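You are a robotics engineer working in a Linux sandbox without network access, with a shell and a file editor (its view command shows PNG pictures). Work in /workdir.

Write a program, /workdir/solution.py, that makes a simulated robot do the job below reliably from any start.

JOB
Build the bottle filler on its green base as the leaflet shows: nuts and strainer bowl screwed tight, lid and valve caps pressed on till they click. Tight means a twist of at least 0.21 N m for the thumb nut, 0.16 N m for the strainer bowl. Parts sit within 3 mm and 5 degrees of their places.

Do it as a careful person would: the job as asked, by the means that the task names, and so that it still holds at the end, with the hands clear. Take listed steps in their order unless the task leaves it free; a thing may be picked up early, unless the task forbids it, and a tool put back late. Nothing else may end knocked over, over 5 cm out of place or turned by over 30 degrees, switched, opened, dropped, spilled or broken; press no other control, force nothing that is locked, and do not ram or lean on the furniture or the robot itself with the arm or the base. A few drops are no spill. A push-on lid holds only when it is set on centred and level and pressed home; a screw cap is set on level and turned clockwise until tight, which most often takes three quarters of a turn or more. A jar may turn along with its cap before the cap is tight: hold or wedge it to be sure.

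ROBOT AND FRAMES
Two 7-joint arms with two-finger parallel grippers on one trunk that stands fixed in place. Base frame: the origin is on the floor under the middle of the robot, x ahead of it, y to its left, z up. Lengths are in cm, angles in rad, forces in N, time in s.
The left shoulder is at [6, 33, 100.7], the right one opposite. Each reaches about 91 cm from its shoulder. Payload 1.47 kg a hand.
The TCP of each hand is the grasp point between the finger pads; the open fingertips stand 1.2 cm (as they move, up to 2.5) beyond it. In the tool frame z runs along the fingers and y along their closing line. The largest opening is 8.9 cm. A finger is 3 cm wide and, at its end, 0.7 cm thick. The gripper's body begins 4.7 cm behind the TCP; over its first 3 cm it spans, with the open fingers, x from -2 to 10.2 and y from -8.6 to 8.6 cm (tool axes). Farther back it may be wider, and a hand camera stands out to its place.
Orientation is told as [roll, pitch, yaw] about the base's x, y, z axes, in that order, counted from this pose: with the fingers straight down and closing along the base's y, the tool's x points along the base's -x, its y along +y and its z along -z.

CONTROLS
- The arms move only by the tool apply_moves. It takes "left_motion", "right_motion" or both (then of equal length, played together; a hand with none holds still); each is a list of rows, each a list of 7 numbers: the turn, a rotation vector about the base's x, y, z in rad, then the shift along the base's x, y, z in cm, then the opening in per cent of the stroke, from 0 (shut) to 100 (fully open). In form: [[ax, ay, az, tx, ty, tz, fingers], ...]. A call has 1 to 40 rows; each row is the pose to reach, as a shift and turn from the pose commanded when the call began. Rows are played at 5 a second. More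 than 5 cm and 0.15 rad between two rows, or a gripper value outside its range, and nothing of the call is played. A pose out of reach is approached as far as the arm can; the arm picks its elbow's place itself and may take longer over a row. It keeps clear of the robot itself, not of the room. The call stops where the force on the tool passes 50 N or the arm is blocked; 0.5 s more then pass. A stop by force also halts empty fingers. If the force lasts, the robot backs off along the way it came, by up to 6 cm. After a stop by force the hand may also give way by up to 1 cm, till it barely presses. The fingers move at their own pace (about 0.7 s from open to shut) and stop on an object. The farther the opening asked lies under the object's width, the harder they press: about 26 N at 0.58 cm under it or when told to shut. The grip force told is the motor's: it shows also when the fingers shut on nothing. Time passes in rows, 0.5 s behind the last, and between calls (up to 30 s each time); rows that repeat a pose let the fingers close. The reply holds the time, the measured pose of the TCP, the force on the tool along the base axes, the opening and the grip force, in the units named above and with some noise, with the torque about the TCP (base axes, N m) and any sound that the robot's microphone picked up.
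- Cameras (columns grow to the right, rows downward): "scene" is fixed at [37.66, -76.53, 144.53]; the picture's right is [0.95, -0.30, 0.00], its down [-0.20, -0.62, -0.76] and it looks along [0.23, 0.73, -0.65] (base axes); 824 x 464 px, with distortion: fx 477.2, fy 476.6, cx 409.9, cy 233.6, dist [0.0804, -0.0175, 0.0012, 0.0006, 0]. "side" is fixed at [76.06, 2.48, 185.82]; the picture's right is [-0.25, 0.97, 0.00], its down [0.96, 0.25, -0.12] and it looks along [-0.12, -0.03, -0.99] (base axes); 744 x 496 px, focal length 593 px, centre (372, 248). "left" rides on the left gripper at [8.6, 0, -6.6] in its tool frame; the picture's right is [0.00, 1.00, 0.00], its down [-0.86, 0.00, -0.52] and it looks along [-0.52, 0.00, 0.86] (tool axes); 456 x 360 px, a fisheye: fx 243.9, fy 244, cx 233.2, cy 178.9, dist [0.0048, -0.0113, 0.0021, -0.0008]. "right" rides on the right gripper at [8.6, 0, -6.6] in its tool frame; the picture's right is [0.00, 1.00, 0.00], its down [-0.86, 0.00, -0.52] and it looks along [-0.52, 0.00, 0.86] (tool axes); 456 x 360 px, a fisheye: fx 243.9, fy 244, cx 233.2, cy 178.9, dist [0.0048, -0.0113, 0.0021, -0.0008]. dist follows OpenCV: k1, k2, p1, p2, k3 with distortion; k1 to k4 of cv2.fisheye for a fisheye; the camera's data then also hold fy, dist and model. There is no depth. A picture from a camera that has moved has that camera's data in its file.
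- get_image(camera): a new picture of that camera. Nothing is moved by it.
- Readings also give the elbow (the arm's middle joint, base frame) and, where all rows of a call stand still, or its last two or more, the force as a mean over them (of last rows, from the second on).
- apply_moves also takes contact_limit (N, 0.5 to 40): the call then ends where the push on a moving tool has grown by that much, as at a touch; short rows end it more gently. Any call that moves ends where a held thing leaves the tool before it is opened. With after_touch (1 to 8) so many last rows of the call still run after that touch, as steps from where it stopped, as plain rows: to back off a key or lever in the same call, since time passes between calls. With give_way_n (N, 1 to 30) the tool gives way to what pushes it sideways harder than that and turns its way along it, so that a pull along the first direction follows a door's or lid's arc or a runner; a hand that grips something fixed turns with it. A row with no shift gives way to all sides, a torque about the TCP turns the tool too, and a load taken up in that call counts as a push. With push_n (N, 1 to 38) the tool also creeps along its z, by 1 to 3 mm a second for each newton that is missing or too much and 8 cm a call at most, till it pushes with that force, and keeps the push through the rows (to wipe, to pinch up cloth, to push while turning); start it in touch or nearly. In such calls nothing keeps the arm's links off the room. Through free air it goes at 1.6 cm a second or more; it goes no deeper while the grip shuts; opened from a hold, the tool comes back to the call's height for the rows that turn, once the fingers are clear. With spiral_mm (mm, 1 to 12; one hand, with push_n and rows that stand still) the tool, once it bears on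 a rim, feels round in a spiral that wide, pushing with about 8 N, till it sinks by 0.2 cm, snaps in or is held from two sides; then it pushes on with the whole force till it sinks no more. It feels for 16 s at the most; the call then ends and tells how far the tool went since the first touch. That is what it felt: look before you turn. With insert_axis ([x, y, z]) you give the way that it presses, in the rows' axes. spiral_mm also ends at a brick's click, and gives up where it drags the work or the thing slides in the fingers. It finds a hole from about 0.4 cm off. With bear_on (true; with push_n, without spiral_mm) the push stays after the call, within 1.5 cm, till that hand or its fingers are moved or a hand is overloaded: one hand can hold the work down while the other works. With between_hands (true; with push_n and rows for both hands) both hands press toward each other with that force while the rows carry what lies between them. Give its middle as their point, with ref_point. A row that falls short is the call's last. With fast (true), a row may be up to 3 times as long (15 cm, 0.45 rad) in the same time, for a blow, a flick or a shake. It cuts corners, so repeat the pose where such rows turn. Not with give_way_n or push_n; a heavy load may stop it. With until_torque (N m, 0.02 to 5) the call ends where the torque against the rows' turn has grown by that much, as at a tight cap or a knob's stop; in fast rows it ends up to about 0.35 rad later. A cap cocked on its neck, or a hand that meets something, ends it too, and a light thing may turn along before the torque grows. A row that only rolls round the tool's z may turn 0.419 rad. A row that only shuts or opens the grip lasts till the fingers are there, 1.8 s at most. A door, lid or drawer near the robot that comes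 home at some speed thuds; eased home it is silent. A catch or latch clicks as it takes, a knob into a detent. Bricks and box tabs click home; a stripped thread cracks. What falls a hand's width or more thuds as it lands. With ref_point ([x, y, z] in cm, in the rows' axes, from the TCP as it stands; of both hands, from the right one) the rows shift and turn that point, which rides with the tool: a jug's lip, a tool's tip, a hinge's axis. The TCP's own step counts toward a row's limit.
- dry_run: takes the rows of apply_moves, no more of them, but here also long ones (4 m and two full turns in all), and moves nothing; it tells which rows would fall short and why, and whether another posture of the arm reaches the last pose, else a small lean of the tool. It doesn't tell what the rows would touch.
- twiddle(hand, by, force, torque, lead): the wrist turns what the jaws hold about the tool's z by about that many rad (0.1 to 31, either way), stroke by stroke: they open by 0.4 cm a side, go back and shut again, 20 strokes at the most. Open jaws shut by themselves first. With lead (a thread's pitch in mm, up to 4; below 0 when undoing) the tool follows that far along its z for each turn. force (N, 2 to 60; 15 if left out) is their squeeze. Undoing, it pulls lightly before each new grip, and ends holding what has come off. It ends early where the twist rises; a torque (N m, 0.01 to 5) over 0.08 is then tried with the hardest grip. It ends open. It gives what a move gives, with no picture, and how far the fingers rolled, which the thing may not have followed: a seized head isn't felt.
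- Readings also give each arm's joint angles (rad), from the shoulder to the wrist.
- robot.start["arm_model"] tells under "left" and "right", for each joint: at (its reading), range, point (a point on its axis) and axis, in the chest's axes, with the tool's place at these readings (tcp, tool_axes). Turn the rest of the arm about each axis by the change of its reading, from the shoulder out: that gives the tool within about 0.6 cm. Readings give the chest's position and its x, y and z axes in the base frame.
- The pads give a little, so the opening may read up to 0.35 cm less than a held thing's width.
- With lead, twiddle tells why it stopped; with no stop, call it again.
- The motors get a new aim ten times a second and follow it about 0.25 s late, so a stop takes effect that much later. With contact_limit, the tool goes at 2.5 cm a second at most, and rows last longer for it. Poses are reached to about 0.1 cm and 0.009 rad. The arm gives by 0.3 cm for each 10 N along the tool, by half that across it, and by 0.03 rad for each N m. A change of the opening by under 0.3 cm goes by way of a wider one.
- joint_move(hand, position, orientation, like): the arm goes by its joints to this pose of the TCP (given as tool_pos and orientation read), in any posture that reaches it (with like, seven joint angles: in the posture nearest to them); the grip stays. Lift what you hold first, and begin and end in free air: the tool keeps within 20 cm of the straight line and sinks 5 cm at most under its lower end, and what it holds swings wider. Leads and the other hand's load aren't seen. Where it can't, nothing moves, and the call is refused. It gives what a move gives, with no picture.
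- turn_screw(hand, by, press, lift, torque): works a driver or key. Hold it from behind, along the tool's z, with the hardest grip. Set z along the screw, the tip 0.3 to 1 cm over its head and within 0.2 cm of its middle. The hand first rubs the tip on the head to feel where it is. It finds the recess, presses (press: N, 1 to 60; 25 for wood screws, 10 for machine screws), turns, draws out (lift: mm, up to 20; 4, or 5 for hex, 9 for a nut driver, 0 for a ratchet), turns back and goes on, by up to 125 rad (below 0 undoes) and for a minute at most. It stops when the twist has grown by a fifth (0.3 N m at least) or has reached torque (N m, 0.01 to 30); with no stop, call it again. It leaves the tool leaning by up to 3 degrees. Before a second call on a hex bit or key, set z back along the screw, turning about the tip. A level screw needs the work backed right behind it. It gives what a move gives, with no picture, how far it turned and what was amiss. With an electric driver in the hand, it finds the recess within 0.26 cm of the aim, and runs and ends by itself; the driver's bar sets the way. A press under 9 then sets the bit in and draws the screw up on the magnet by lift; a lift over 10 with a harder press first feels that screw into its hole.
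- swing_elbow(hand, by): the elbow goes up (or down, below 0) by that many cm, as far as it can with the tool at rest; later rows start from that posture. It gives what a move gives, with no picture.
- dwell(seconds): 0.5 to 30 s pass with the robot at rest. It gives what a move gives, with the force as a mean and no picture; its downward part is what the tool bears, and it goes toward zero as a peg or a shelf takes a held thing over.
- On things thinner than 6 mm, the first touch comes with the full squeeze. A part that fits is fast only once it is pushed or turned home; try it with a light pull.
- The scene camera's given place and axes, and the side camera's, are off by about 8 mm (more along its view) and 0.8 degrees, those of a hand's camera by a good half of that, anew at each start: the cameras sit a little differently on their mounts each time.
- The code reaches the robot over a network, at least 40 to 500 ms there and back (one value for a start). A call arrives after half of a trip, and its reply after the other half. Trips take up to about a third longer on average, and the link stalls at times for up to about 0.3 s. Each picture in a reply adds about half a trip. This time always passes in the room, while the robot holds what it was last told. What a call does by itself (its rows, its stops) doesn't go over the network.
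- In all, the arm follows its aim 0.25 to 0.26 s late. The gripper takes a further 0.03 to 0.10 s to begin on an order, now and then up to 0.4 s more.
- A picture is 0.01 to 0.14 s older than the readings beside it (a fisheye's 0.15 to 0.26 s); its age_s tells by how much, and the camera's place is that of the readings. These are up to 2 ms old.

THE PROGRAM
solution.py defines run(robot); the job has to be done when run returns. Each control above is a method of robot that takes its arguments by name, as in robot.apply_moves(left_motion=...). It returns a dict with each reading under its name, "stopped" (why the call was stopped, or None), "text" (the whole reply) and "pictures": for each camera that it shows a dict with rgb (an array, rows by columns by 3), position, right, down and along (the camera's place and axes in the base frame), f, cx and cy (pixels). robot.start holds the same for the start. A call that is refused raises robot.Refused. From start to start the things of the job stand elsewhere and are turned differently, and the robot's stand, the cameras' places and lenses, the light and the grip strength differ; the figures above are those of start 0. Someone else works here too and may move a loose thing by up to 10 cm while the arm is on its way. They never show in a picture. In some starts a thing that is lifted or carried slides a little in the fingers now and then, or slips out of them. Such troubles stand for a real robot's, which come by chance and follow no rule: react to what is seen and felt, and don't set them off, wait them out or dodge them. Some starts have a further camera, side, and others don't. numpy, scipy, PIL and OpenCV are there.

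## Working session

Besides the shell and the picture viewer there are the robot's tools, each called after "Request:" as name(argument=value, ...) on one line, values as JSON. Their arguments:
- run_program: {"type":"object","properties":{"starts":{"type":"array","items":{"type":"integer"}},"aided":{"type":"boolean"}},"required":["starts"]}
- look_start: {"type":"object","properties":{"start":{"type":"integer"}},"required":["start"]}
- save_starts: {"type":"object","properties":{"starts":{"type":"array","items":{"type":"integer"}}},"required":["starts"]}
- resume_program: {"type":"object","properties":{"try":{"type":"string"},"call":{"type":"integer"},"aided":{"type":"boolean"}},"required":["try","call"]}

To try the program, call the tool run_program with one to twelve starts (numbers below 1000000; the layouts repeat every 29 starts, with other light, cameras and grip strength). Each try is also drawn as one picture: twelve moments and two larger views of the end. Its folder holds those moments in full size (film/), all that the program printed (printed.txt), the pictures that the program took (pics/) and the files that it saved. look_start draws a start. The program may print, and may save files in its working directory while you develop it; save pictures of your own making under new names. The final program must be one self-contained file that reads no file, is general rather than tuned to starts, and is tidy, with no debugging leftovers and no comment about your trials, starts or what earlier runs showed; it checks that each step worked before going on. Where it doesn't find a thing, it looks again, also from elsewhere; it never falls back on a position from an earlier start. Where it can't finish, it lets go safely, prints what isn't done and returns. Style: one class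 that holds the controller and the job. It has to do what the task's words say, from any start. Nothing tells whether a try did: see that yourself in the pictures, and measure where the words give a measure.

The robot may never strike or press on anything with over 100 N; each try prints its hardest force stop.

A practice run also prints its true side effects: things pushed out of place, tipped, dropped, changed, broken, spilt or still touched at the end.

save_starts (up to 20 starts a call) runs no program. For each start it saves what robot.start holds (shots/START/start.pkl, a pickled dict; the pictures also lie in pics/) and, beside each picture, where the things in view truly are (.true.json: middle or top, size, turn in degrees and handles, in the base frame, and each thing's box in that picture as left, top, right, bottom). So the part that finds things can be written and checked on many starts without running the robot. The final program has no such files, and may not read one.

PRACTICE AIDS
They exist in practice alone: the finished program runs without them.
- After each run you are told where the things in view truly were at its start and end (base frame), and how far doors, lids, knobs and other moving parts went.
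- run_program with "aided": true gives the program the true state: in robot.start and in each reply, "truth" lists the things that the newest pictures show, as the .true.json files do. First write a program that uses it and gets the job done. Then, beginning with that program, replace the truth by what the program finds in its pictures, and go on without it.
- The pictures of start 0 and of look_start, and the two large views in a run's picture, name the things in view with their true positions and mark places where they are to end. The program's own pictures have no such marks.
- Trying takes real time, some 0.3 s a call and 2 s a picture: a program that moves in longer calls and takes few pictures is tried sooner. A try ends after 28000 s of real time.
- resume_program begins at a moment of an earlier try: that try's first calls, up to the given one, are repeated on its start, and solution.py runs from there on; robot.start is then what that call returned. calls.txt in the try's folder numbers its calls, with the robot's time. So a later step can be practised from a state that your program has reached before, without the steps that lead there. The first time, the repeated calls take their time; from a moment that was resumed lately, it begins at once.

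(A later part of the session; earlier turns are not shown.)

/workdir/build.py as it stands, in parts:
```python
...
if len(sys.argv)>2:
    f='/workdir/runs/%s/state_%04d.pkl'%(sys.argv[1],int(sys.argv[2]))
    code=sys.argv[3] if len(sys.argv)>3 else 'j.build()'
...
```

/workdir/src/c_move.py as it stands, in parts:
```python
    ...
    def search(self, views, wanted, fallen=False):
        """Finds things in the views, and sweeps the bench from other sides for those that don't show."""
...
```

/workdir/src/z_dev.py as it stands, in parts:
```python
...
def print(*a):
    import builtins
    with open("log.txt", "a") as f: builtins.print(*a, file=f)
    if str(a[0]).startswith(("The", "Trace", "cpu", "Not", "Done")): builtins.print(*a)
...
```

Request:
run_program(starts=[0,2,3,4,5,6,7,8], aided=true)

```text
start 0: the program ran to its end; ended at 488 s after 280 calls; force stops 0; side effects: none; picture: runs/013_start0/film.png
truly, at the start (base frame, cm): drip pan middle [57.9, 32.0, 74.9], turned -90.0 degrees; bottle nest middle [65.6, 28.0, 75.4], turned -89.0 degrees; sample bottle middle [75.2, 40.5, 78.1], turned -56.0 degrees; sample bottle middle [72.9, 30.6, 78.1], turned -89.0 degrees; sample bottle middle [74.5, 22.8, 78.1], turned -90.0 degrees; filler column middle [73.0, -22.5, 83.1], turned -90.0 degrees; filler column middle [73.0, -27.7, 83.1], turned -90.0 degrees; manifold middle [56.5, 1.2, 75.9], turned -87.0 degrees; filling spout middle [73.0, -32.7, 79.3], turned -90.0 degrees; filling spout middle [73.0, -37.5, 79.3], turned -90.0 degrees; filling spout middle [73.0, -42.3, 79.3], turned -90.0 degrees; strainer middle [56.3, -32.5, 75.9], turned -75.0 degrees; thumb nut middle [80.9, -1.6, 74.8], turned -95.0 degrees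; thumb nut middle [78.2, 5.4, 74.8], turned -98.0 degrees; valve cap middle [62.7, -26.0, 75.0], turned -90.0 degrees; valve cap middle [64.4, -33.4, 75.0], turned -93.0 degrees
truly, at the end (base frame, cm): drip pan middle [69.4, -2.0, 76.2], turned -89.0 degrees; bottle nest middle [69.3, -2.1, 77.1], turned 91.0 degrees; sample bottle middle [69.3, -2.2, 80.2], turned -56.0 degrees; sample bottle middle [69.4, -7.8, 80.0], turned -109.0 degrees; sample bottle middle [69.2, 3.2, 80.4], turned -119.0 degrees; filler column middle [73.0, -22.5, 83.1], turned -90.0 degrees; filler column middle [69.5, 14.5, 83.5], turned -180.0 degrees; manifold middle [56.5, 1.2, 75.9], turned -87.0 degrees; filling spout middle [73.0, -32.7, 79.3], turned -90.0 degrees; filling spout middle [73.0, -37.5, 79.3], turned -90.0 degrees; filling spout middle [73.0, -42.3, 79.3], turned -90.0 degrees; strainer middle [56.3, -32.5, 75.9], turned -75.0 degrees; thumb nut middle [65.4, -49.6, 74.8], turned -106.0 degrees; thumb nut middle [65.4, 25.5, 74.8], turned -97.0 degrees; valve cap middle [62.7, -26.0, 75.0], turned -90.0 degrees; valve cap middle [64.4, -33.4, 75.0], turned -93.0 degrees
Trace ~~~~^^^^^^^^^^^^^^^^^^^^^^^^^^^^^
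  File "<string>", line 1, in <module>
  File "solution.py", line 1199, in work
    self.build()
    ~~~~~~~~~~^^
  File "solution.py", line 1192, in build
    step()
    ~~~~^^
  File "solution.py", line 1153, in add
    self.install(sort, new_seat(support.pose @ frame((0, offset, z)), depth, [support], **options), finish)
    ~~~~~~~~~~~~^^^^^^^^^^^^^^^^^^^^^^^^^^^^^^^^^^^^^^^^^^^^^^^^^^^^^^^^^^^^^^^^^^^^^^^^^^^^^^^^^^^^^^^^^^^
  File "solution.py", line 1122, in install
    raise RuntimeError("can't fit the " + sort.name)
RuntimeError: can't fit the column

cpu 48.098937072 sim 487.7 calls 280

start 2: the program ran to its end; ended at 450 s after 274 calls; force stops 0; side effects: none; picture: runs/013_start2/film.png
truly, at the start (base frame, cm): drip pan middle [56.9, 32.2, 74.9], turned -87.0 degrees; bottle nest middle [65.4, 31.6, 75.4], turned -97.0 degrees; sample bottle middle [73.2, 42.8, 78.1], turned -93.0 degrees; sample bottle middle [77.9, 30.3, 78.1], turned -61.0 degrees; sample bottle middle [75.1, 22.9, 78.1], turned -91.0 degrees; filler column middle [73.0, -22.5, 83.1], turned -90.0 degrees; filler column middle [73.0, -27.7, 83.1], turned -90.0 degrees; manifold middle [55.4, 4.0, 75.9], turned -93.0 degrees; filling spout middle [73.0, -32.7, 79.3], turned -90.0 degrees; filling spout middle [73.0, -37.5, 79.3], turned -90.0 degrees; filling spout middle [73.0, -42.3, 79.3], turned -90.0 degrees; strainer middle [58.9, -31.4, 75.9], turned -113.0 degrees; thumb nut middle [82.4, 15.1, 74.8], turned -122.0 degrees; thumb nut middle [83.1, -1.6, 74.8], turned -77.0 degrees; valve cap middle [63.8, -20.4, 75.0], turned -82.0 degrees; valve cap middle [67.0, -28.8, 75.0], turned -83.0 degrees
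truly, at the end (base frame, cm): drip pan middle [69.6, -2.5, 75.9], turned -90.0 degrees; bottle nest middle [69.7, -2.6, 76.8], turned -90.0 degrees; sample bottle middle [69.7, -8.2, 79.9], turned -123.0 degrees; sample bottle middle [69.7, 2.9, 79.9], turned -92.0 degrees; sample bottle middle [69.8, -2.6, 79.9], turned -92.0 degrees; filler column middle [73.0, -22.5, 83.1], turned -90.0 degrees; filler column middle [69.5, 14.5, 83.5], turned -180.0 degrees; manifold middle [55.4, 4.0, 75.9], turned -93.0 degrees; filling spout middle [73.0, -32.7, 79.3], turned -90.0 degrees; filling spout middle [73.0, -37.5, 79.3], turned -90.0 degrees; filling spout middle [73.0, -42.3, 79.3], turned -90.0 degrees; strainer middle [58.9, -31.4, 75.9], turned -113.0 degrees; thumb nut middle [65.4, 25.5, 74.8], turned -122.0 degrees; thumb nut middle [65.7, -49.5, 74.8], turned -96.0 degrees; valve cap middle [63.8, -20.4, 75.0], turned -82.0 degrees; valve cap middle [67.0, -28.8, 75.0], turned -83.0 degrees
Trace ~~~~^^^^^^^^^^^^^^^^^^^^^^^^^^^^^
  File "<string>", line 1, in <module>
  File "solution.py", line 1199, in work
    self.build()
    ~~~~~~~~~~^^
  File "solution.py", line 1192, in build
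    step()
    ~~~~^^
  File "solution.py", line 1153, in add
    self.install(sort, new_seat(support.pose @ frame((0, offset, z)), depth, [support], **options), finish)
    ~~~~~~~~~~~~^^^^^^^^^^^^^^^^^^^^^^^^^^^^^^^^^^^^^^^^^^^^^^^^^^^^^^^^^^^^^^^^^^^^^^^^^^^^^^^^^^^^^^^^^^^
  File "solution.py", line 1122, in install
    raise RuntimeError("can't fit the " + sort.name)
RuntimeError: can't fit the column

cpu 42.446624665 sim 449.6 calls 274

start 3: the program ran to its end; ended at 417 s after 272 calls; force stops 0; side effects: none; picture: runs/013_start3/film.png
truly, at the start (base frame, cm): drip pan middle [56.6, 33.3, 74.9], turned -90.0 degrees; bottle nest middle [66.1, 31.0, 75.4], turned -88.0 degrees; sample bottle middle [71.2, 42.9, 78.1], turned -98.0 degrees; sample bottle middle [76.7, 31.8, 78.1], turned -59.0 degrees; sample bottle middle [73.3, 21.6, 78.1], turned -77.0 degrees; filler column middle [73.0, -22.5, 83.1], turned -90.0 degrees; filler column middle [73.0, -27.7, 83.1], turned -90.0 degrees; manifold middle [56.0, -1.2, 75.9], turned -85.0 degrees; filling spout middle [73.0, -32.7, 79.3], turned -90.0 degrees; filling spout middle [73.0, -37.5, 79.3], turned -90.0 degrees; filling spout middle [73.0, -42.3, 79.3], turned -90.0 degrees; strainer middle [59.4, -31.7, 75.9], turned -78.0 degrees; thumb nut middle [78.5, 13.5, 74.8], turned -107.0 degrees; thumb nut middle [85.0, 1.0, 74.8], turned -61.0 degrees; valve cap middle [66.1, -23.1, 75.0], turned -70.0 degrees; valve cap middle [78.7, -17.6, 75.0], turned -129.0 degrees
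truly, at the end (base frame, cm): drip pan middle [69.5, -2.4, 75.9], turned -90.0 degrees; bottle nest middle [69.4, -2.5, 76.8], turned -90.0 degrees; sample bottle middle [69.5, 2.9, 79.9], turned -138.0 degrees; sample bottle middle [69.3, -2.6, 79.9], turned -59.0 degrees; sample bottle middle [69.4, -8.1, 79.9], turned -88.0 degrees; filler column middle [73.0, -22.5, 83.1], turned -90.0 degrees; filler column middle [69.5, 14.5, 83.5], turned -180.0 degrees; manifold middle [56.0, -1.2, 75.9], turned -85.0 degrees; filling spout middle [73.0, -32.7, 79.3], turned -90.0 degrees; filling spout middle [73.0, -37.5, 79.3], turned -90.0 degrees; filling spout middle [73.0, -42.3, 79.3], turned -90.0 degrees; strainer middle [59.4, -31.7, 75.9], turned -78.0 degrees; thumb nut middle [65.5, 25.5, 74.8], turned -106.0 degrees; thumb nut middle [65.5, -49.5, 74.8], turned -70.0 degrees; valve cap middle [66.1, -23.1, 75.0], turned -70.0 degrees; valve cap middle [78.7, -17.6, 75.0], turned -129.0 degrees
Trace ~~~~^^^^^^^^^^^^^^^^^^^^^^^^^^^^^
  File "<string>", line 1, in <module>
  File "solution.py", line 1199, in work
    self.build()
    ~~~~~~~~~~^^
  File "solution.py", line 1192, in build
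    step()
    ~~~~^^
  File "solution.py", line 1153, in add
    self.install(sort, new_seat(support.pose @ frame((0, offset, z)), depth, [support], **options), finish)
    ~~~~~~~~~~~~^^^^^^^^^^^^^^^^^^^^^^^^^^^^^^^^^^^^^^^^^^^^^^^^^^^^^^^^^^^^^^^^^^^^^^^^^^^^^^^^^^^^^^^^^^^
  File "solution.py", line 1122, in install
    raise RuntimeError("can't fit the " + sort.name)
RuntimeError: can't fit the column

cpu 41.415784175 sim 417.1 calls 272

start 4: the program ran to its end; ended at 534 s after 307 calls; force stops 0; side effects: none; picture: runs/013_start4/film.png
truly, at the start (base frame, cm): drip pan middle [56.6, 33.3, 74.9], turned -95.0 degrees; bottle nest middle [65.6, 33.0, 75.4], turned -85.0 degrees; sample bottle middle [73.4, 37.7, 78.1], turned -123.0 degrees; sample bottle middle [78.8, 23.7, 78.1], turned -103.0 degrees; sample bottle middle [73.6, 22.9, 78.1], turned -96.0 degrees; filler column middle [73.0, -22.5, 83.1], turned -90.0 degrees; filler column middle [73.0, -27.7, 83.1], turned -90.0 degrees; manifold middle [57.7, -2.7, 75.9], turned -85.0 degrees; filling spout middle [73.0, -32.7, 79.3], turned -90.0 degrees; filling spout middle [73.0, -37.5, 79.3], turned -90.0 degrees; filling spout middle [73.0, -42.3, 79.3], turned -90.0 degrees; strainer middle [55.8, -33.0, 75.9], turned -91.0 degrees; thumb nut middle [79.7, 15.0, 74.8], turned -89.0 degrees; thumb nut middle [79.1, -9.7, 74.8], turned -122.0 degrees; valve cap middle [65.4, -25.2, 75.0], turned -100.0 degrees; valve cap middle [65.8, -32.1, 75.0], turned -73.0 degrees
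truly, at the end (base frame, cm): drip pan middle [69.4, -2.4, 75.9], turned -90.0 degrees; bottle nest middle [69.4, -2.3, 76.8], turned -90.0 degrees; sample bottle middle [69.3, -7.8, 79.9], turned -153.0 degrees; sample bottle middle [69.5, -2.3, 79.9], turned -153.0 degrees; sample bottle middle [69.5, 3.2, 79.9], turned -126.0 degrees; filler column middle [73.0, -22.5, 83.1], turned -90.0 degrees; filler column middle [69.5, 14.5, 83.5], turned -180.0 degrees; manifold middle [57.7, -2.7, 75.9], turned -85.0 degrees; filling spout middle [73.0, -32.7, 79.3], turned -90.0 degrees; filling spout middle [73.0, -37.5, 79.3], turned -90.0 degrees; filling spout middle [73.0, -42.3, 79.3], turned -90.0 degrees; strainer middle [55.8, -33.0, 75.9], turned -91.0 degrees; thumb nut middle [65.4, 25.6, 74.8], turned -90.0 degrees; thumb nut middle [56.4, -52.2, 74.8], turned -121.0 degrees; valve cap middle [65.4, -25.2, 75.0], turned -100.0 degrees; valve cap middle [65.8, -32.1, 75.0], turned -73.0 degrees
Trace ~~~~^^^^^^^^^^^^^^^^^^^^^^^^^^^^^
  File "<string>", line 1, in <module>
  File "solution.py", line 1199, in work
    self.build()
    ~~~~~~~~~~^^
  File "solution.py", line 1192, in build
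    step()
    ~~~~^^
  File "solution.py", line 1153, in add
    self.install(sort, new_seat(support.pose @ frame((0, offset, z)), depth, [support], **options), finish)
    ~~~~~~~~~~~~^^^^^^^^^^^^^^^^^^^^^^^^^^^^^^^^^^^^^^^^^^^^^^^^^^^^^^^^^^^^^^^^^^^^^^^^^^^^^^^^^^^^^^^^^^^
  File "solution.py", line 1122, in install
    raise RuntimeError("can't fit the " + sort.name)
RuntimeError: can't fit the column

cpu 52.627044672 sim 533.5 calls 307

start 5: the program ran to its end; ended at 496 s after 301 calls; force stops 0; side effects: none; picture: runs/013_start5/film.png
truly, at the start (base frame, cm): drip pan middle [58.2, 31.4, 74.9], turned -89.0 degrees; bottle nest middle [66.4, 33.3, 75.4], turned -91.0 degrees; sample bottle middle [72.6, 36.7, 78.1], turned -93.0 degrees; sample bottle middle [72.8, 29.4, 78.1], turned -109.0 degrees; sample bottle middle [74.0, 21.2, 78.1], turned -106.0 degrees; filler column middle [73.0, -22.5, 83.1], turned -90.0 degrees; filler column middle [73.0, -27.7, 83.1], turned -90.0 degrees; manifold middle [56.0, 2.6, 75.9], turned -81.0 degrees; filling spout middle [73.0, -32.7, 79.3], turned -90.0 degrees; filling spout middle [73.0, -37.5, 79.3], turned -90.0 degrees; filling spout middle [73.0, -42.3, 79.3], turned -90.0 degrees; strainer middle [56.7, -28.6, 75.9], turned -95.0 degrees; thumb nut middle [85.2, 6.9, 74.8], turned -88.0 degrees; thumb nut middle [78.8, -3.5, 74.8], turned -59.0 degrees; valve cap middle [66.7, -23.6, 75.0], turned -119.0 degrees; valve cap middle [64.6, -31.2, 75.0], turned -73.0 degrees
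truly, at the end (base frame, cm): drip pan middle [69.6, -2.4, 75.9], turned -90.0 degrees; bottle nest middle [69.6, -2.4, 76.8], turned 90.0 degrees; sample bottle middle [69.5, -7.9, 79.9], turned -112.0 degrees; sample bottle middle [69.6, 3.1, 79.9], turned -139.0 degrees; sample bottle middle [69.7, -2.3, 79.9], turned -105.0 degrees; filler column middle [73.0, -22.5, 83.1], turned -90.0 degrees; filler column middle [69.5, 14.5, 83.5], turned -180.0 degrees; manifold middle [56.0, 2.6, 75.9], turned -81.0 degrees; filling spout middle [73.0, -32.7, 79.3], turned -90.0 degrees; filling spout middle [73.0, -37.5, 79.3], turned -90.0 degrees; filling spout middle [73.0, -42.3, 79.3], turned -90.0 degrees; strainer middle [56.7, -28.6, 75.9], turned -95.0 degrees; thumb nut middle [65.4, 25.4, 74.8], turned -89.0 degrees; thumb nut middle [65.6, -49.4, 74.8], turned -65.0 degrees; valve cap middle [66.7, -23.6, 75.0], turned -119.0 degrees; valve cap middle [64.6, -31.2, 75.0], turned -73.0 degrees
Trace ~~~~^^^^^^^^^^^^^^^^^^^^^^^^^^^^^
  File "<string>", line 1, in <module>
  File "solution.py", line 1199, in work
    self.build()
    ~~~~~~~~~~^^
  File "solution.py", line 1192, in build
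    step()
    ~~~~^^
  File "solution.py", line 1153, in add
    self.install(sort, new_seat(support.pose @ frame((0, offset, z)), depth, [support], **options), finish)
    ~~~~~~~~~~~~^^^^^^^^^^^^^^^^^^^^^^^^^^^^^^^^^^^^^^^^^^^^^^^^^^^^^^^^^^^^^^^^^^^^^^^^^^^^^^^^^^^^^^^^^^^
  File "solution.py", line 1122, in install
    raise RuntimeError("can't fit the " + sort.name)
RuntimeError: can't fit the column

cpu 52.810230019 sim 495.6 calls 301

start 6: the program ran to its end; ended at 453 s after 287 calls; force stops 0; side effects: none; picture: runs/013_start6/film.png
truly, at the start (base frame, cm): drip pan middle [56.4, 28.6, 74.9], turned -89.0 degrees; bottle nest middle [66.1, 31.0, 75.4], turned -82.0 degrees; sample bottle middle [78.5, 38.2, 78.1], turned -90.0 degrees; sample bottle middle [80.0, 29.3, 78.1], turned -87.0 degrees; sample bottle middle [75.4, 26.9, 78.1], turned -93.0 degrees; filler column middle [73.0, -22.5, 83.1], turned -90.0 degrees; filler column middle [73.0, -27.7, 83.1], turned -90.0 degrees; manifold middle [59.2, -0.9, 75.9], turned -86.0 degrees; filling spout middle [73.0, -32.7, 79.3], turned -90.0 degrees; filling spout middle [73.0, -37.5, 79.3], turned -90.0 degrees; filling spout middle [73.0, -42.3, 79.3], turned -90.0 degrees; strainer middle [56.7, -33.1, 75.9], turned -84.0 degrees; thumb nut middle [79.7, 17.5, 74.8], turned -68.0 degrees; thumb nut middle [78.5, 2.3, 74.8], turned -84.0 degrees; valve cap middle [66.0, -23.7, 75.0], turned -103.0 degrees; valve cap middle [66.5, -32.9, 75.0], turned -96.0 degrees
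truly, at the end (base frame, cm): drip pan middle [69.6, -2.5, 75.9], turned -90.0 degrees; bottle nest middle [69.6, -2.5, 76.8], turned -90.0 degrees; sample bottle middle [69.6, -8.0, 79.9], turned -120.0 degrees; sample bottle middle [69.7, 2.9, 79.9], turned -148.0 degrees; sample bottle middle [69.6, -2.6, 79.9], turned -163.0 degrees; filler column middle [73.0, -22.5, 83.1], turned -90.0 degrees; filler column middle [69.5, 14.6, 83.5], turned -180.0 degrees; manifold middle [60.0, -1.1, 75.9], turned -81.0 degrees; filling spout middle [73.0, -32.7, 79.3], turned -90.0 degrees; filling spout middle [73.0, -37.5, 79.3], turned -90.0 degrees; filling spout middle [73.0, -42.3, 79.3], turned -90.0 degrees; strainer middle [56.7, -33.1, 75.9], turned -84.0 degrees; thumb nut middle [65.5, 25.6, 74.8], turned -69.0 degrees; thumb nut middle [56.4, -12.0, 74.8], turned -83.0 degrees; valve cap middle [66.0, -23.7, 75.0], turned -103.0 degrees; valve cap middle [66.5, -32.9, 75.0], turned -96.0 degrees
Trace ~~~~^^^^^^^^^^^^^^^^^^^^^^^^^^^^^
  File "<string>", line 1, in <module>
  File "solution.py", line 1199, in work
    self.build()
    ~~~~~~~~~~^^
  File "solution.py", line 1192, in build
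    step()
    ~~~~^^
  File "solution.py", line 1153, in add
    self.install(sort, new_seat(support.pose @ frame((0, offset, z)), depth, [support], **options), finish)
    ~~~~~~~~~~~~^^^^^^^^^^^^^^^^^^^^^^^^^^^^^^^^^^^^^^^^^^^^^^^^^^^^^^^^^^^^^^^^^^^^^^^^^^^^^^^^^^^^^^^^^^^
  File "solution.py", line 1122, in install
    raise RuntimeError("can't fit the " + sort.name)
RuntimeError: can't fit the column

cpu 45.887181035 sim 452.4 calls 287

start 7: the program ran to its end; ended at 167 s after 100 calls; force stops 0; side effects: none; picture: runs/013_start7/film.png
truly, at the start (base frame, cm): drip pan middle [55.2, 32.0, 74.9], turned -90.0 degrees; bottle nest middle [67.5, 28.2, 75.4], turned -87.0 degrees; sample bottle middle [80.1, 36.4, 78.1], turned -128.0 degrees; sample bottle middle [79.4, 24.7, 78.1], turned -76.0 degrees; sample bottle middle [73.9, 28.8, 78.1], turned -95.0 degrees; filler column middle [73.0, -22.5, 83.1], turned -90.0 degrees; filler column middle [73.0, -27.7, 83.1], turned -90.0 degrees; manifold middle [58.5, 2.8, 75.9], turned -87.0 degrees; filling spout middle [73.0, -32.7, 79.3], turned -90.0 degrees; filling spout middle [73.0, -37.5, 79.3], turned -90.0 degrees; filling spout middle [73.0, -42.3, 79.3], turned -90.0 degrees; strainer middle [56.6, -25.6, 75.9], turned -90.0 degrees; thumb nut middle [81.4, 15.2, 74.8], turned -72.0 degrees; thumb nut middle [83.5, -3.3, 74.8], turned -85.0 degrees; valve cap middle [67.9, -19.5, 75.0], turned -90.0 degrees; valve cap middle [65.4, -27.5, 75.0], turned -114.0 degrees
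truly, at the end (base frame, cm): drip pan middle [55.2, 32.0, 74.9], turned -90.0 degrees; bottle nest middle [67.5, 28.2, 75.4], turned -87.0 degrees; sample bottle middle [80.1, 36.4, 78.1], turned -128.0 degrees; sample bottle middle [79.4, 24.7, 78.1], turned -76.0 degrees; sample bottle middle [73.9, 28.8, 78.1], turned -95.0 degrees; filler column middle [73.0, -22.5, 83.1], turned -90.0 degrees; filler column middle [73.0, -27.7, 83.1], turned -90.0 degrees; manifold middle [58.5, 2.8, 75.9], turned -87.0 degrees; filling spout middle [73.0, -32.7, 79.3], turned -90.0 degrees; filling spout middle [73.0, -37.5, 79.3], turned -90.0 degrees; filling spout middle [73.0, -42.3, 79.3], turned -90.0 degrees; strainer middle [56.6, -25.6, 75.9], turned -90.0 degrees; thumb nut middle [81.4, 15.2, 74.8], turned -72.0 degrees; thumb nut middle [83.5, -3.3, 74.8], turned -85.0 degrees; valve cap middle [67.9, -19.5, 75.0], turned -90.0 degrees; valve cap middle [65.4, -27.5, 75.0], turned -114.0 degrees
Trace eback (most recent call last):
  File "solution.py", line 1281, in run
    exec(code, {**globals(), "j": j})
    ~~~~^^^^^^^^^^^^^^^^^^^^^^^^^^^^^
  File "<string>", line 1, in <module>
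  File "solution.py", line 1199, in work
    self.build()
    ~~~~~~~~~~^^
  File "solution.py", line 1192, in build
    step()
    ~~~~^^
  File "solution.py", line 852, in survey
    self.search(views, [(BASE, 1), (RACK, 1)])
    ~~~~~~~~~~~^^^^^^^^^^^^^^^^^^^^^^^^^^^^^^^
  File "solution.py", line 839, in search
    raise RuntimeError("can't find the " + ", ".join(lacking))
RuntimeError: can't find the rack

cpu 6.64092097 sim 165.8 calls 100

start 8: the program ran to its end; ended at 508 s after 283 calls; force stops 0; side effects: none; picture: runs/013_start8/film.png
truly, at the start (base frame, cm): drip pan middle [56.1, 31.4, 74.9], turned -97.0 degrees; bottle nest middle [65.5, 31.5, 75.4], turned -89.0 degrees; sample bottle middle [77.3, 38.4, 78.1], turned -103.0 degrees; sample bottle middle [71.8, 34.2, 78.1], turned -67.0 degrees; sample bottle middle [72.8, 25.2, 78.1], turned -113.0 degrees; filler column middle [73.0, -22.5, 83.1], turned -90.0 degrees; filler column middle [73.0, -27.7, 83.1], turned -90.0 degrees; manifold middle [58.6, 2.3, 75.9], turned -90.0 degrees; filling spout middle [73.0, -32.7, 79.3], turned -90.0 degrees; filling spout middle [73.0, -37.5, 79.3], turned -90.0 degrees; filling spout middle [73.0, -42.3, 79.3], turned -90.0 degrees; strainer middle [57.3, -32.9, 75.9], turned -68.0 degrees; thumb nut middle [82.8, 9.2, 74.8], turned -115.0 degrees; thumb nut middle [78.0, 1.0, 74.8], turned -72.0 degrees; valve cap middle [64.0, -19.8, 75.0], turned -106.0 degrees; valve cap middle [65.4, -28.7, 75.0], turned -116.0 degrees
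truly, at the end (base frame, cm): drip pan middle [69.5, -2.5, 75.9], turned -90.0 degrees; bottle nest middle [69.5, -2.4, 76.8], turned 90.0 degrees; sample bottle middle [69.5, 3.2, 79.9], turned -163.0 degrees; sample bottle middle [69.6, -2.4, 79.9], turned -106.0 degrees; sample bottle middle [69.5, -8.0, 79.9], turned -121.0 degrees; filler column middle [73.0, -22.5, 83.1], turned -90.0 degrees; filler column middle [69.5, 14.5, 83.5], turned -180.0 degrees; manifold middle [58.6, 2.3, 75.9], turned -90.0 degrees; filling spout middle [73.0, -32.7, 79.3], turned -90.0 degrees; filling spout middle [73.0, -37.5, 79.3], turned -90.0 degrees; filling spout middle [73.0, -42.3, 79.3], turned -90.0 degrees; strainer middle [57.3, -32.9, 75.9], turned -68.0 degrees; thumb nut middle [65.6, 25.5, 74.8], turned -115.0 degrees; thumb nut middle [56.5, 25.6, 74.8], turned -52.0 degrees; valve cap middle [64.0, -19.8, 75.0], turned -106.0 degrees; valve cap middle [65.4, -28.7, 75.0], turned -116.0 degrees
Trace ~~~~^^^^^^^^^^^^^^^^^^^^^^^^^^^^^
  File "<string>", line 1, in <module>
  File "solution.py", line 1199, in work
    self.build()
    ~~~~~~~~~~^^
  File "solution.py", line 1192, in build
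    step()
    ~~~~^^
  File "solution.py", line 1153, in add
    self.install(sort, new_seat(support.pose @ frame((0, offset, z)), depth, [support], **options), finish)
    ~~~~~~~~~~~~^^^^^^^^^^^^^^^^^^^^^^^^^^^^^^^^^^^^^^^^^^^^^^^^^^^^^^^^^^^^^^^^^^^^^^^^^^^^^^^^^^^^^^^^^^^
  File "solution.py", line 1122, in install
    raise RuntimeError("can't fit the " + sort.name)
RuntimeError: can't fit the column

cpu 43.389841549 sim 507.6 calls 283
```

```bash
cd /workdir; cat > sh.py <<'E'
import sys,re
# compact view of a log: sh.py dir [regex] [from] [to]
d=sys.argv[1]; pat=sys.argv[2] if len(sys.argv)>2 else '.'; a=int(sys.argv[3]) if len(sys.argv)>3 else 0; b=int(sys.argv[4]) if len(sys.argv)>4 else 10**9
import glob
for f in sorted(glob.glob('/workdir/runs/'+d+'/log.txt')):
  print('==',f.split('/')[-2])
  n=0
  for l in open(f):
    m=re.match(r'#(\d+)',l); n=int(m.group(1)) if m else n
    if not(a<=n<=b) or not re.search(pat,l): continue
    l=l.rstrip().replace('the force on the tool changed by as much as was asked; the commanded pose now lies on the row\'s line, as far along as the tool got','TOUCH').replace('np.float64','')
    l=re.sub(r' rpy \[ *-?0\. +-?0\. +(\S+) *\]',r' y\1',l); l=re.sub(r' +',' ',l).replace('[ ','[').replace(' ]',']').replace(' rpy ',' ').replace(' agree ',' a')
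    l=re.sub(r'(\.\d\d)\d+',r'\1',l)
    print(l[:300])
E
python3 sh.py 013_start2 . 215; python3 sh.py '013_start*' 'missed|slipped|felt|found|bad w|heard|reach'
```

```text
== 013_start2
#223 370s is there column [73.17 -22.5 74.61] y-0.6 {T[-0.17 -0. -0.01] y0 t0} [[73.07 -22.51 74.61] y0.5 a0.67 n 319] [(0.98), (0.98), (0.97)]
#223 370s found column [73.07 -22.51 74.61] y0.5 {T[-0.07 0.01 -0.01] y0 t0}
#223 370s plan right column [73.07 -22.51 74.61] y0.5 {T[-0.07 0.01 -0.01] y0 t0} [-0.08 0. 13.21] ytr [180. 5. 0.] 0.00 3.31
#226 375s is there column [73.07 -22.51 74.61] y0.5 {T[-0.07 0.01 -0.01] y0 t0} [[72.93 -22.51 74.61] y-0.1 a0.81 n 109] [(0.26)]
#226 375s pick right column [73.07 -22.51 74.61] y0.5 {T[-0.07 0.01 -0.01] y0 t0} [72.98 -22.5 95.16] ytr [180.5 5. 0.]
#235 388s is there column [73.07 -22.51 74.61] y0.5 {T[-0.07 0.01 -0.01] y0 t0} [[73.06 -22.54 74.61] y-1.4 a0.78 n 334] [(1.0), (0.99), (0.95)]
#235 388s found column [73.06 -22.54 74.61] y-1.4 {T[-0.06 0.04 -0.01] y0 t0}
#235 388s plan right column [73.06 -22.54 74.61] y-1.4 {T[-0.06 0.04 -0.01] y0 t0} [0. 0. 13.09] ytr [180. 0. 0.] 0.00 4.09
#238 394s is there column [73.06 -22.54 74.61] y-1.4 {T[-0.06 0.04 -0.01] y0 t0} [[72.98 -22.51 74.61] y-0.4 a0.72 n 109] [(0.22)]
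#238 394s pick right column [73.06 -22.54 74.61] y-1.4 {T[-0.06 0.04 -0.01] y0 t0} [73.11 -22.51 94.96] ytr [178.5 0. 0.]
#247 407s is there column [73.06 -22.54 74.61] y-1.4 {T[-0.06 0.04 -0.01] y0 t0} [[73.07 -22.54 74.61] y-1.2 a0.77 n 329] [(0.95), (1.0), (0.99)]
#247 407s found column [73.07 -22.54 74.61] y-1.2 {T[-0.07 0.04 -0.01] y0 t0}
#247 407s plan right column [73.07 -22.54 74.61] y-1.2 {T[-0.07 0.04 -0.01] y0 t0} [-0.08 0. 13.21] ytr [180. 5. 0.] 0.00 3.32
#250 412s is there column [73.07 -22.54 74.61] y-1.2 {T[-0.07 0.04 -0.01] y0 t0} [[72.98 -22.5 74.61] y-0.6 a0.77 n 110] [(0.25)]
#250 412s pick right column [73.07 -22.54 74.61] y-1.2 {T[-0.07 0.04 -0.01] y0 t0} [72.99 -22.53 95.12] ytr [178.8 5. -0.]
#259 425s is there column [73.07 -22.54 74.61] y-1.2 {T[-0.07 0.04 -0.01] y0 t0} [[73.03 -22.47 74.61] y0.5 a0.78 n 338] [(0.97), (1.0), (0.95)]
#259 425s found column [73.03 -22.47 74.61] y0.5 {T[-0.03 -0.03 -0.01] y0 t0}
#259 425s plan right column [73.03 -22.47 74.61] y0.5 {T[-0.03 -0.03 -0.01] y0 t0} [0. 0. 13.09] ytr [180. 0. 0.] 0.00 4.06
#262 431s is there column [73.03 -22.47 74.61] y0.5 {T[-0.03 -0.03 -0.01] y0 t0} [[72.96 -22.53 74.61] y0. a0.79 n 109] [(0.23)]
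#262 431s pick right column [73.03 -22.47 74.61] y0.5 {T[-0.03 -0.03 -0.01] y0 t0} [73. -22.5 94.96] ytr [180.5 -0. -0.]
#271 444s is there column [73.03 -22.47 74.61] y0.5 {T[-0.03 -0.03 -0.01] y0 t0} [[73.06 -22.55 74.61] y-1.4 a0.80 n 317] [(0.96), (0.99), (0.99)]
#271 444s found column [73.06 -22.55 74.61] y-1.4 {T[-0.06 0.05 -0.01] y0 t0}
#271 444s plan right column [73.06 -22.55 74.61] y-1.4 {T[-0.06 0.05 -0.01] y0 t0} [0. 0. 13.09] ytr [180. 0. 0.] 0.00 4.09
#274 450s is there column [73.06 -22.55 74.61] y-1.4 {T[-0.06 0.05 -0.01] y0 t0} [[73.01 -22.5 74.61] y-1.4 a0.84 n 110] [(0.22)]
#274 450s pick right column [73.06 -22.55 74.61] y-1.4 {T[-0.06 0.05 -0.01] y0 t0} [73.08 -22.57 95.02] ytr [178.6 0. -0.]
Trace ~~~~^^^^^^^^^^^^^^^^^^^^^^^^^^^^^
 File "<string>", line 1, in <module>
 File "solution.py", line 1199, in work
 self.build()
 ~~~~~~~~~~^^
 File "solution.py", line 1192, in build
 step()
 ~~~~^^
 File "solution.py", line 1153, in add
 self.install(sort, new_seat(support.pose @ frame((0, offset, z)), depth, [support], **options), finish)
 ~~~~~~~~~~~~^^^^^^^^^^^^^^^^^^^^^^^^^^^^^^^^^^^^^^^^^^^^^^^^^^^^^^^^^^^^^^^^^^^^^^^^^^^^^^^^^^^^^^^^^^^
 File "solution.py", line 1122, in install
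 raise RuntimeError("can't fit the " + sort.name)
RuntimeError: can't fit the column
cpu 42.44 sim 449.6 calls 274
== 013_start0
#69 137s felt drip pan [69.42 -1.78 75.23] [2.1 0. 0.1] {T[0.08 -0.29 0.07] y0 t2} [2.1 0.01 -0.49 -0.02 0.65 0.25] [1.6, -3.7, 9.4]
#92 179s felt bottle nest [69.29 -1.62 75.61] [1.2 0. -180.] {T[0.21 -0.21 0.89] y180 t3} [-1.2 -0.01 -0.55 -0.11 0.32 0.23] [0.2, -0.1, 0.3]
#151 291s felt bottle [69.27 3.15 76.25] [0.2 -1.3 -29.7] {T[0.02 0.82 0.15] y-29 t0} [-0.45 -1.25 -0.27 0.05 -0.78 0.47] [5.5, -1.3, 6.8]
#220 399s missed column [73.43 -22.3 74.58] y-1.1 {T[-0.43 -0.2 0.02] y0 t0} 0.19
#229 411s found column [73.07 -22.47 74.58] y1.1 {T[-0.07 -0.03 0.02] y0 t0}
#241 429s found column [73.04 -22.45 74.58] y2.5 {T[-0.04 -0.05 0.02] y0 t0}
#253 447s found column [73.07 -22.43 74.58] y2.9 {T[-0.07 -0.07 0.02] y0 t0}
#265 465s found column [73.05 -22.46 74.58] y0.9 {T[-0.05 -0.04 0.02] y0 t0}
#277 482s found column [73.04 -22.45 74.58] y0.2 {T[-0.04 -0.05 0.02] y0 t0}
== 013_start2
#223 370s found column [73.07 -22.51 74.61] y0.5 {T[-0.07 0.01 -0.01] y0 t0}
#235 388s found column [73.06 -22.54 74.61] y-1.4 {T[-0.06 0.04 -0.01] y0 t0}
#247 407s found column [73.07 -22.54 74.61] y-1.2 {T[-0.07 0.04 -0.01] y0 t0}
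#259 425s found column [73.03 -22.47 74.61] y0.5 {T[-0.03 -0.03 -0.01] y0 t0}
#271 444s found column [73.06 -22.55 74.61] y-1.4 {T[-0.06 0.05 -0.01] y0 t0}
== 013_start3
#221 343s found column [73. -22.52 74.64] y-1. {T[-0. 0.02 -0.04] y0 t0}
#233 359s found column [72.98 -22.51 74.64] y0.2 {T[0.02 0.01 -0.04] y0 t0}
#245 377s found column [73.02 -22.51 74.64] y-1.1 {T[-0.02 0.01 -0.04] y0 t0}
#248 382s missed column [73.02 -22.51 74.64] y-1.1 {T[-0.02 0.01 -0.04] y0 t0} 0.20
#248 382s missed valve cap [66.08 -23.14 74.04] y0. {T[0.02 0.04 -0.04] y20 t0} 0.00
#257 394s found column [73.02 -22.51 74.64] y-0.6 {T[-0.02 0.01 -0.04] y0 t0}
#260 400s missed column [73.02 -22.51 74.64] y-0.6 {T[-0.02 0.01 -0.04] y0 t0} 0.19
#260 400s missed valve cap [66.03 -23.11 74.04] y0. {T[0.07 0.01 -0.04] y20 t0} 0.00
#269 412s found column [73.01 -22.53 74.64] y-0.6 {T[-0.01 0.03 -0.04] y0 t0}
== 013_start4
#156 284s bad width 2.15
#161 291s missed thumb nut [79.75 15.07 73.97] y0. {T[4.05 -1.37 -0.02] y0 t0} 0.00
#170 304s found thumb nut [83.72 13.87 73.97] y0. {T[0.08 -0.17 -0.02] y0 t0}
#224 392s found column [73.08 -27.63 74.57] y0.4 {T[-0.08 -0.07 0.03] y0 t0}
#256 450s found column [73.12 -22.43 74.57] y1.2 {T[-0.12 -0.07 0.03] y0 t0}
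#268 469s found column [73.09 -22.37 74.57] y2.5 {T[-0.09 -0.13 0.03] y0 t0}
#280 489s found column [73.08 -22.39 74.57] y0.9 {T[-0.08 -0.11 0.03] y0 t0}
#292 508s found column [73.11 -22.39 74.57] y1.3 {T[-0.11 -0.11 0.03] y0 t0}
#304 528s found column [73.1 -22.43 74.57] y1.2 {T[-0.1 -0.07 0.03] y0 t0}
== 013_start5
#203 334s missed column [73.28 -22.36 74.54] y-0.8 {T[-0.28 -0.14 0.06] y0 t0} 0.17
#203 334s found column [73.04 -27.67 74.54] y0.4 {T[-0.04 -0.03 0.06] y0 t0}
#216 355s found column [73.04 -27.65 74.54] y1.1 {T[-0.04 -0.05 0.06] y0 t0}
#233 398s felt column [69.32 14.56 74.8] [0.8 -0.4 -90.] {T[0.31 -0.02 3.] y-90 t0} [-0.42 -0.84 -0.04 -0.18 -0.05 -0.14] [5.0, -4.5, 7.4]
#250 420s found column [73.06 -22.48 74.54] y0.2 {T[-0.06 -0.02 0.06] y0 t0}
#262 438s found column [73.06 -22.48 74.54] y-0.5 {T[-0.06 -0.02 0.06] y0 t0}
#274 455s found column [73.06 -22.45 74.54] y0.8 {T[-0.06 -0.05 0.06] y0 t0}
#286 473s found column [73.05 -22.47 74.54] y-0.5 {T[-0.05 -0.03 0.06] y0 t0}
#298 490s found column [73.04 -22.46 74.54] y0.2 {T[-0.04 -0.04 0.06] y0 t0}
== 013_start6
#87 146s felt bottle nest [69.56 -2.59 76.13] [-2.1 -0.4 -0.2] {T[-0.05 -0.06 0.67] y0 t0} [-2.12 -0.37 0.19 0. -0.11 0.72] [-0.6, 0.0, 1.0]
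#190 311s felt thumb nut [56.82 -12.26 74.92] [0.1 -1.5 1.2] {T[0.01 0.26 0.73] y7 t1} [0.12 -1.51 1.24 0.32 -0.26 0.91] [0.7, 0.2, -0.4]
#219 355s felt column [69.52 14.56 75.05] [-0.7 -0.1 -90.2] {T[-0.03 0.01 2.75] y270 t1} [-0.14 0.74 0.22 -0.1 0.01 0.05] [0.5, -0.3, 0.0]
#236 377s found column [73.04 -22.49 74.6] y-1.6 {T[-0.04 -0.01 -0.] y0 t0}
#248 394s found column [73.06 -22.47 74.6] y-0.5 {T[-0.06 -0.03 -0.] y0 t0}
#260 412s found column [73.04 -22.49 74.6] y-1.3 {T[-0.04 -0.01 -0.] y0 t0}
#272 430s found column [73.07 -22.48 74.6] y-0.1 {T[-0.07 -0.02 -0.] y0 t0}
#284 447s found column [73.03 -22.48 74.6] y-0.5 {T[-0.03 -0.02 -0.] y0 t0}
== 013_start7
== 013_start8
#69 142s felt drip pan [69.5 -2.83 74.95] [-0.6 0.4 -1.1] {T[-0.11 0.72 0.55] y0 t1} [-0.58 0.39 -1.23 0.02 -0.28 -0.07] [0.0, -0.3, 0.6]
#92 183s felt bottle nest [69.56 -2.85 76.19] [2.2 0.2 179.8] {T[-0.16 0.2 0.61] y180 t0} [-2.17 -0.16 -0.28 0.09 -0.21 0.77] [-1.0, 0.7, 1.1]
#232 422s found column [73.03 -22.53 74.62] y-0. {T[-0.03 0.03 -0.02] y0 t0}
#244 442s found column [73.04 -22.49 74.62] y0.5 {T[-0.04 -0.01 -0.02] y0 t0}
#256 461s found column [73.03 -22.5 74.62] y0. {T[-0.03 -0. -0.02] y0 t0}
#268 482s found column [73.05 -22.49 74.62] y0.8 {T[-0.05 -0.01 -0.02] y0 t0}
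#280 502s found column [73.04 -22.52 74.62] y0.3 {T[-0.04 0.02 -0.02] y0 t0}
```

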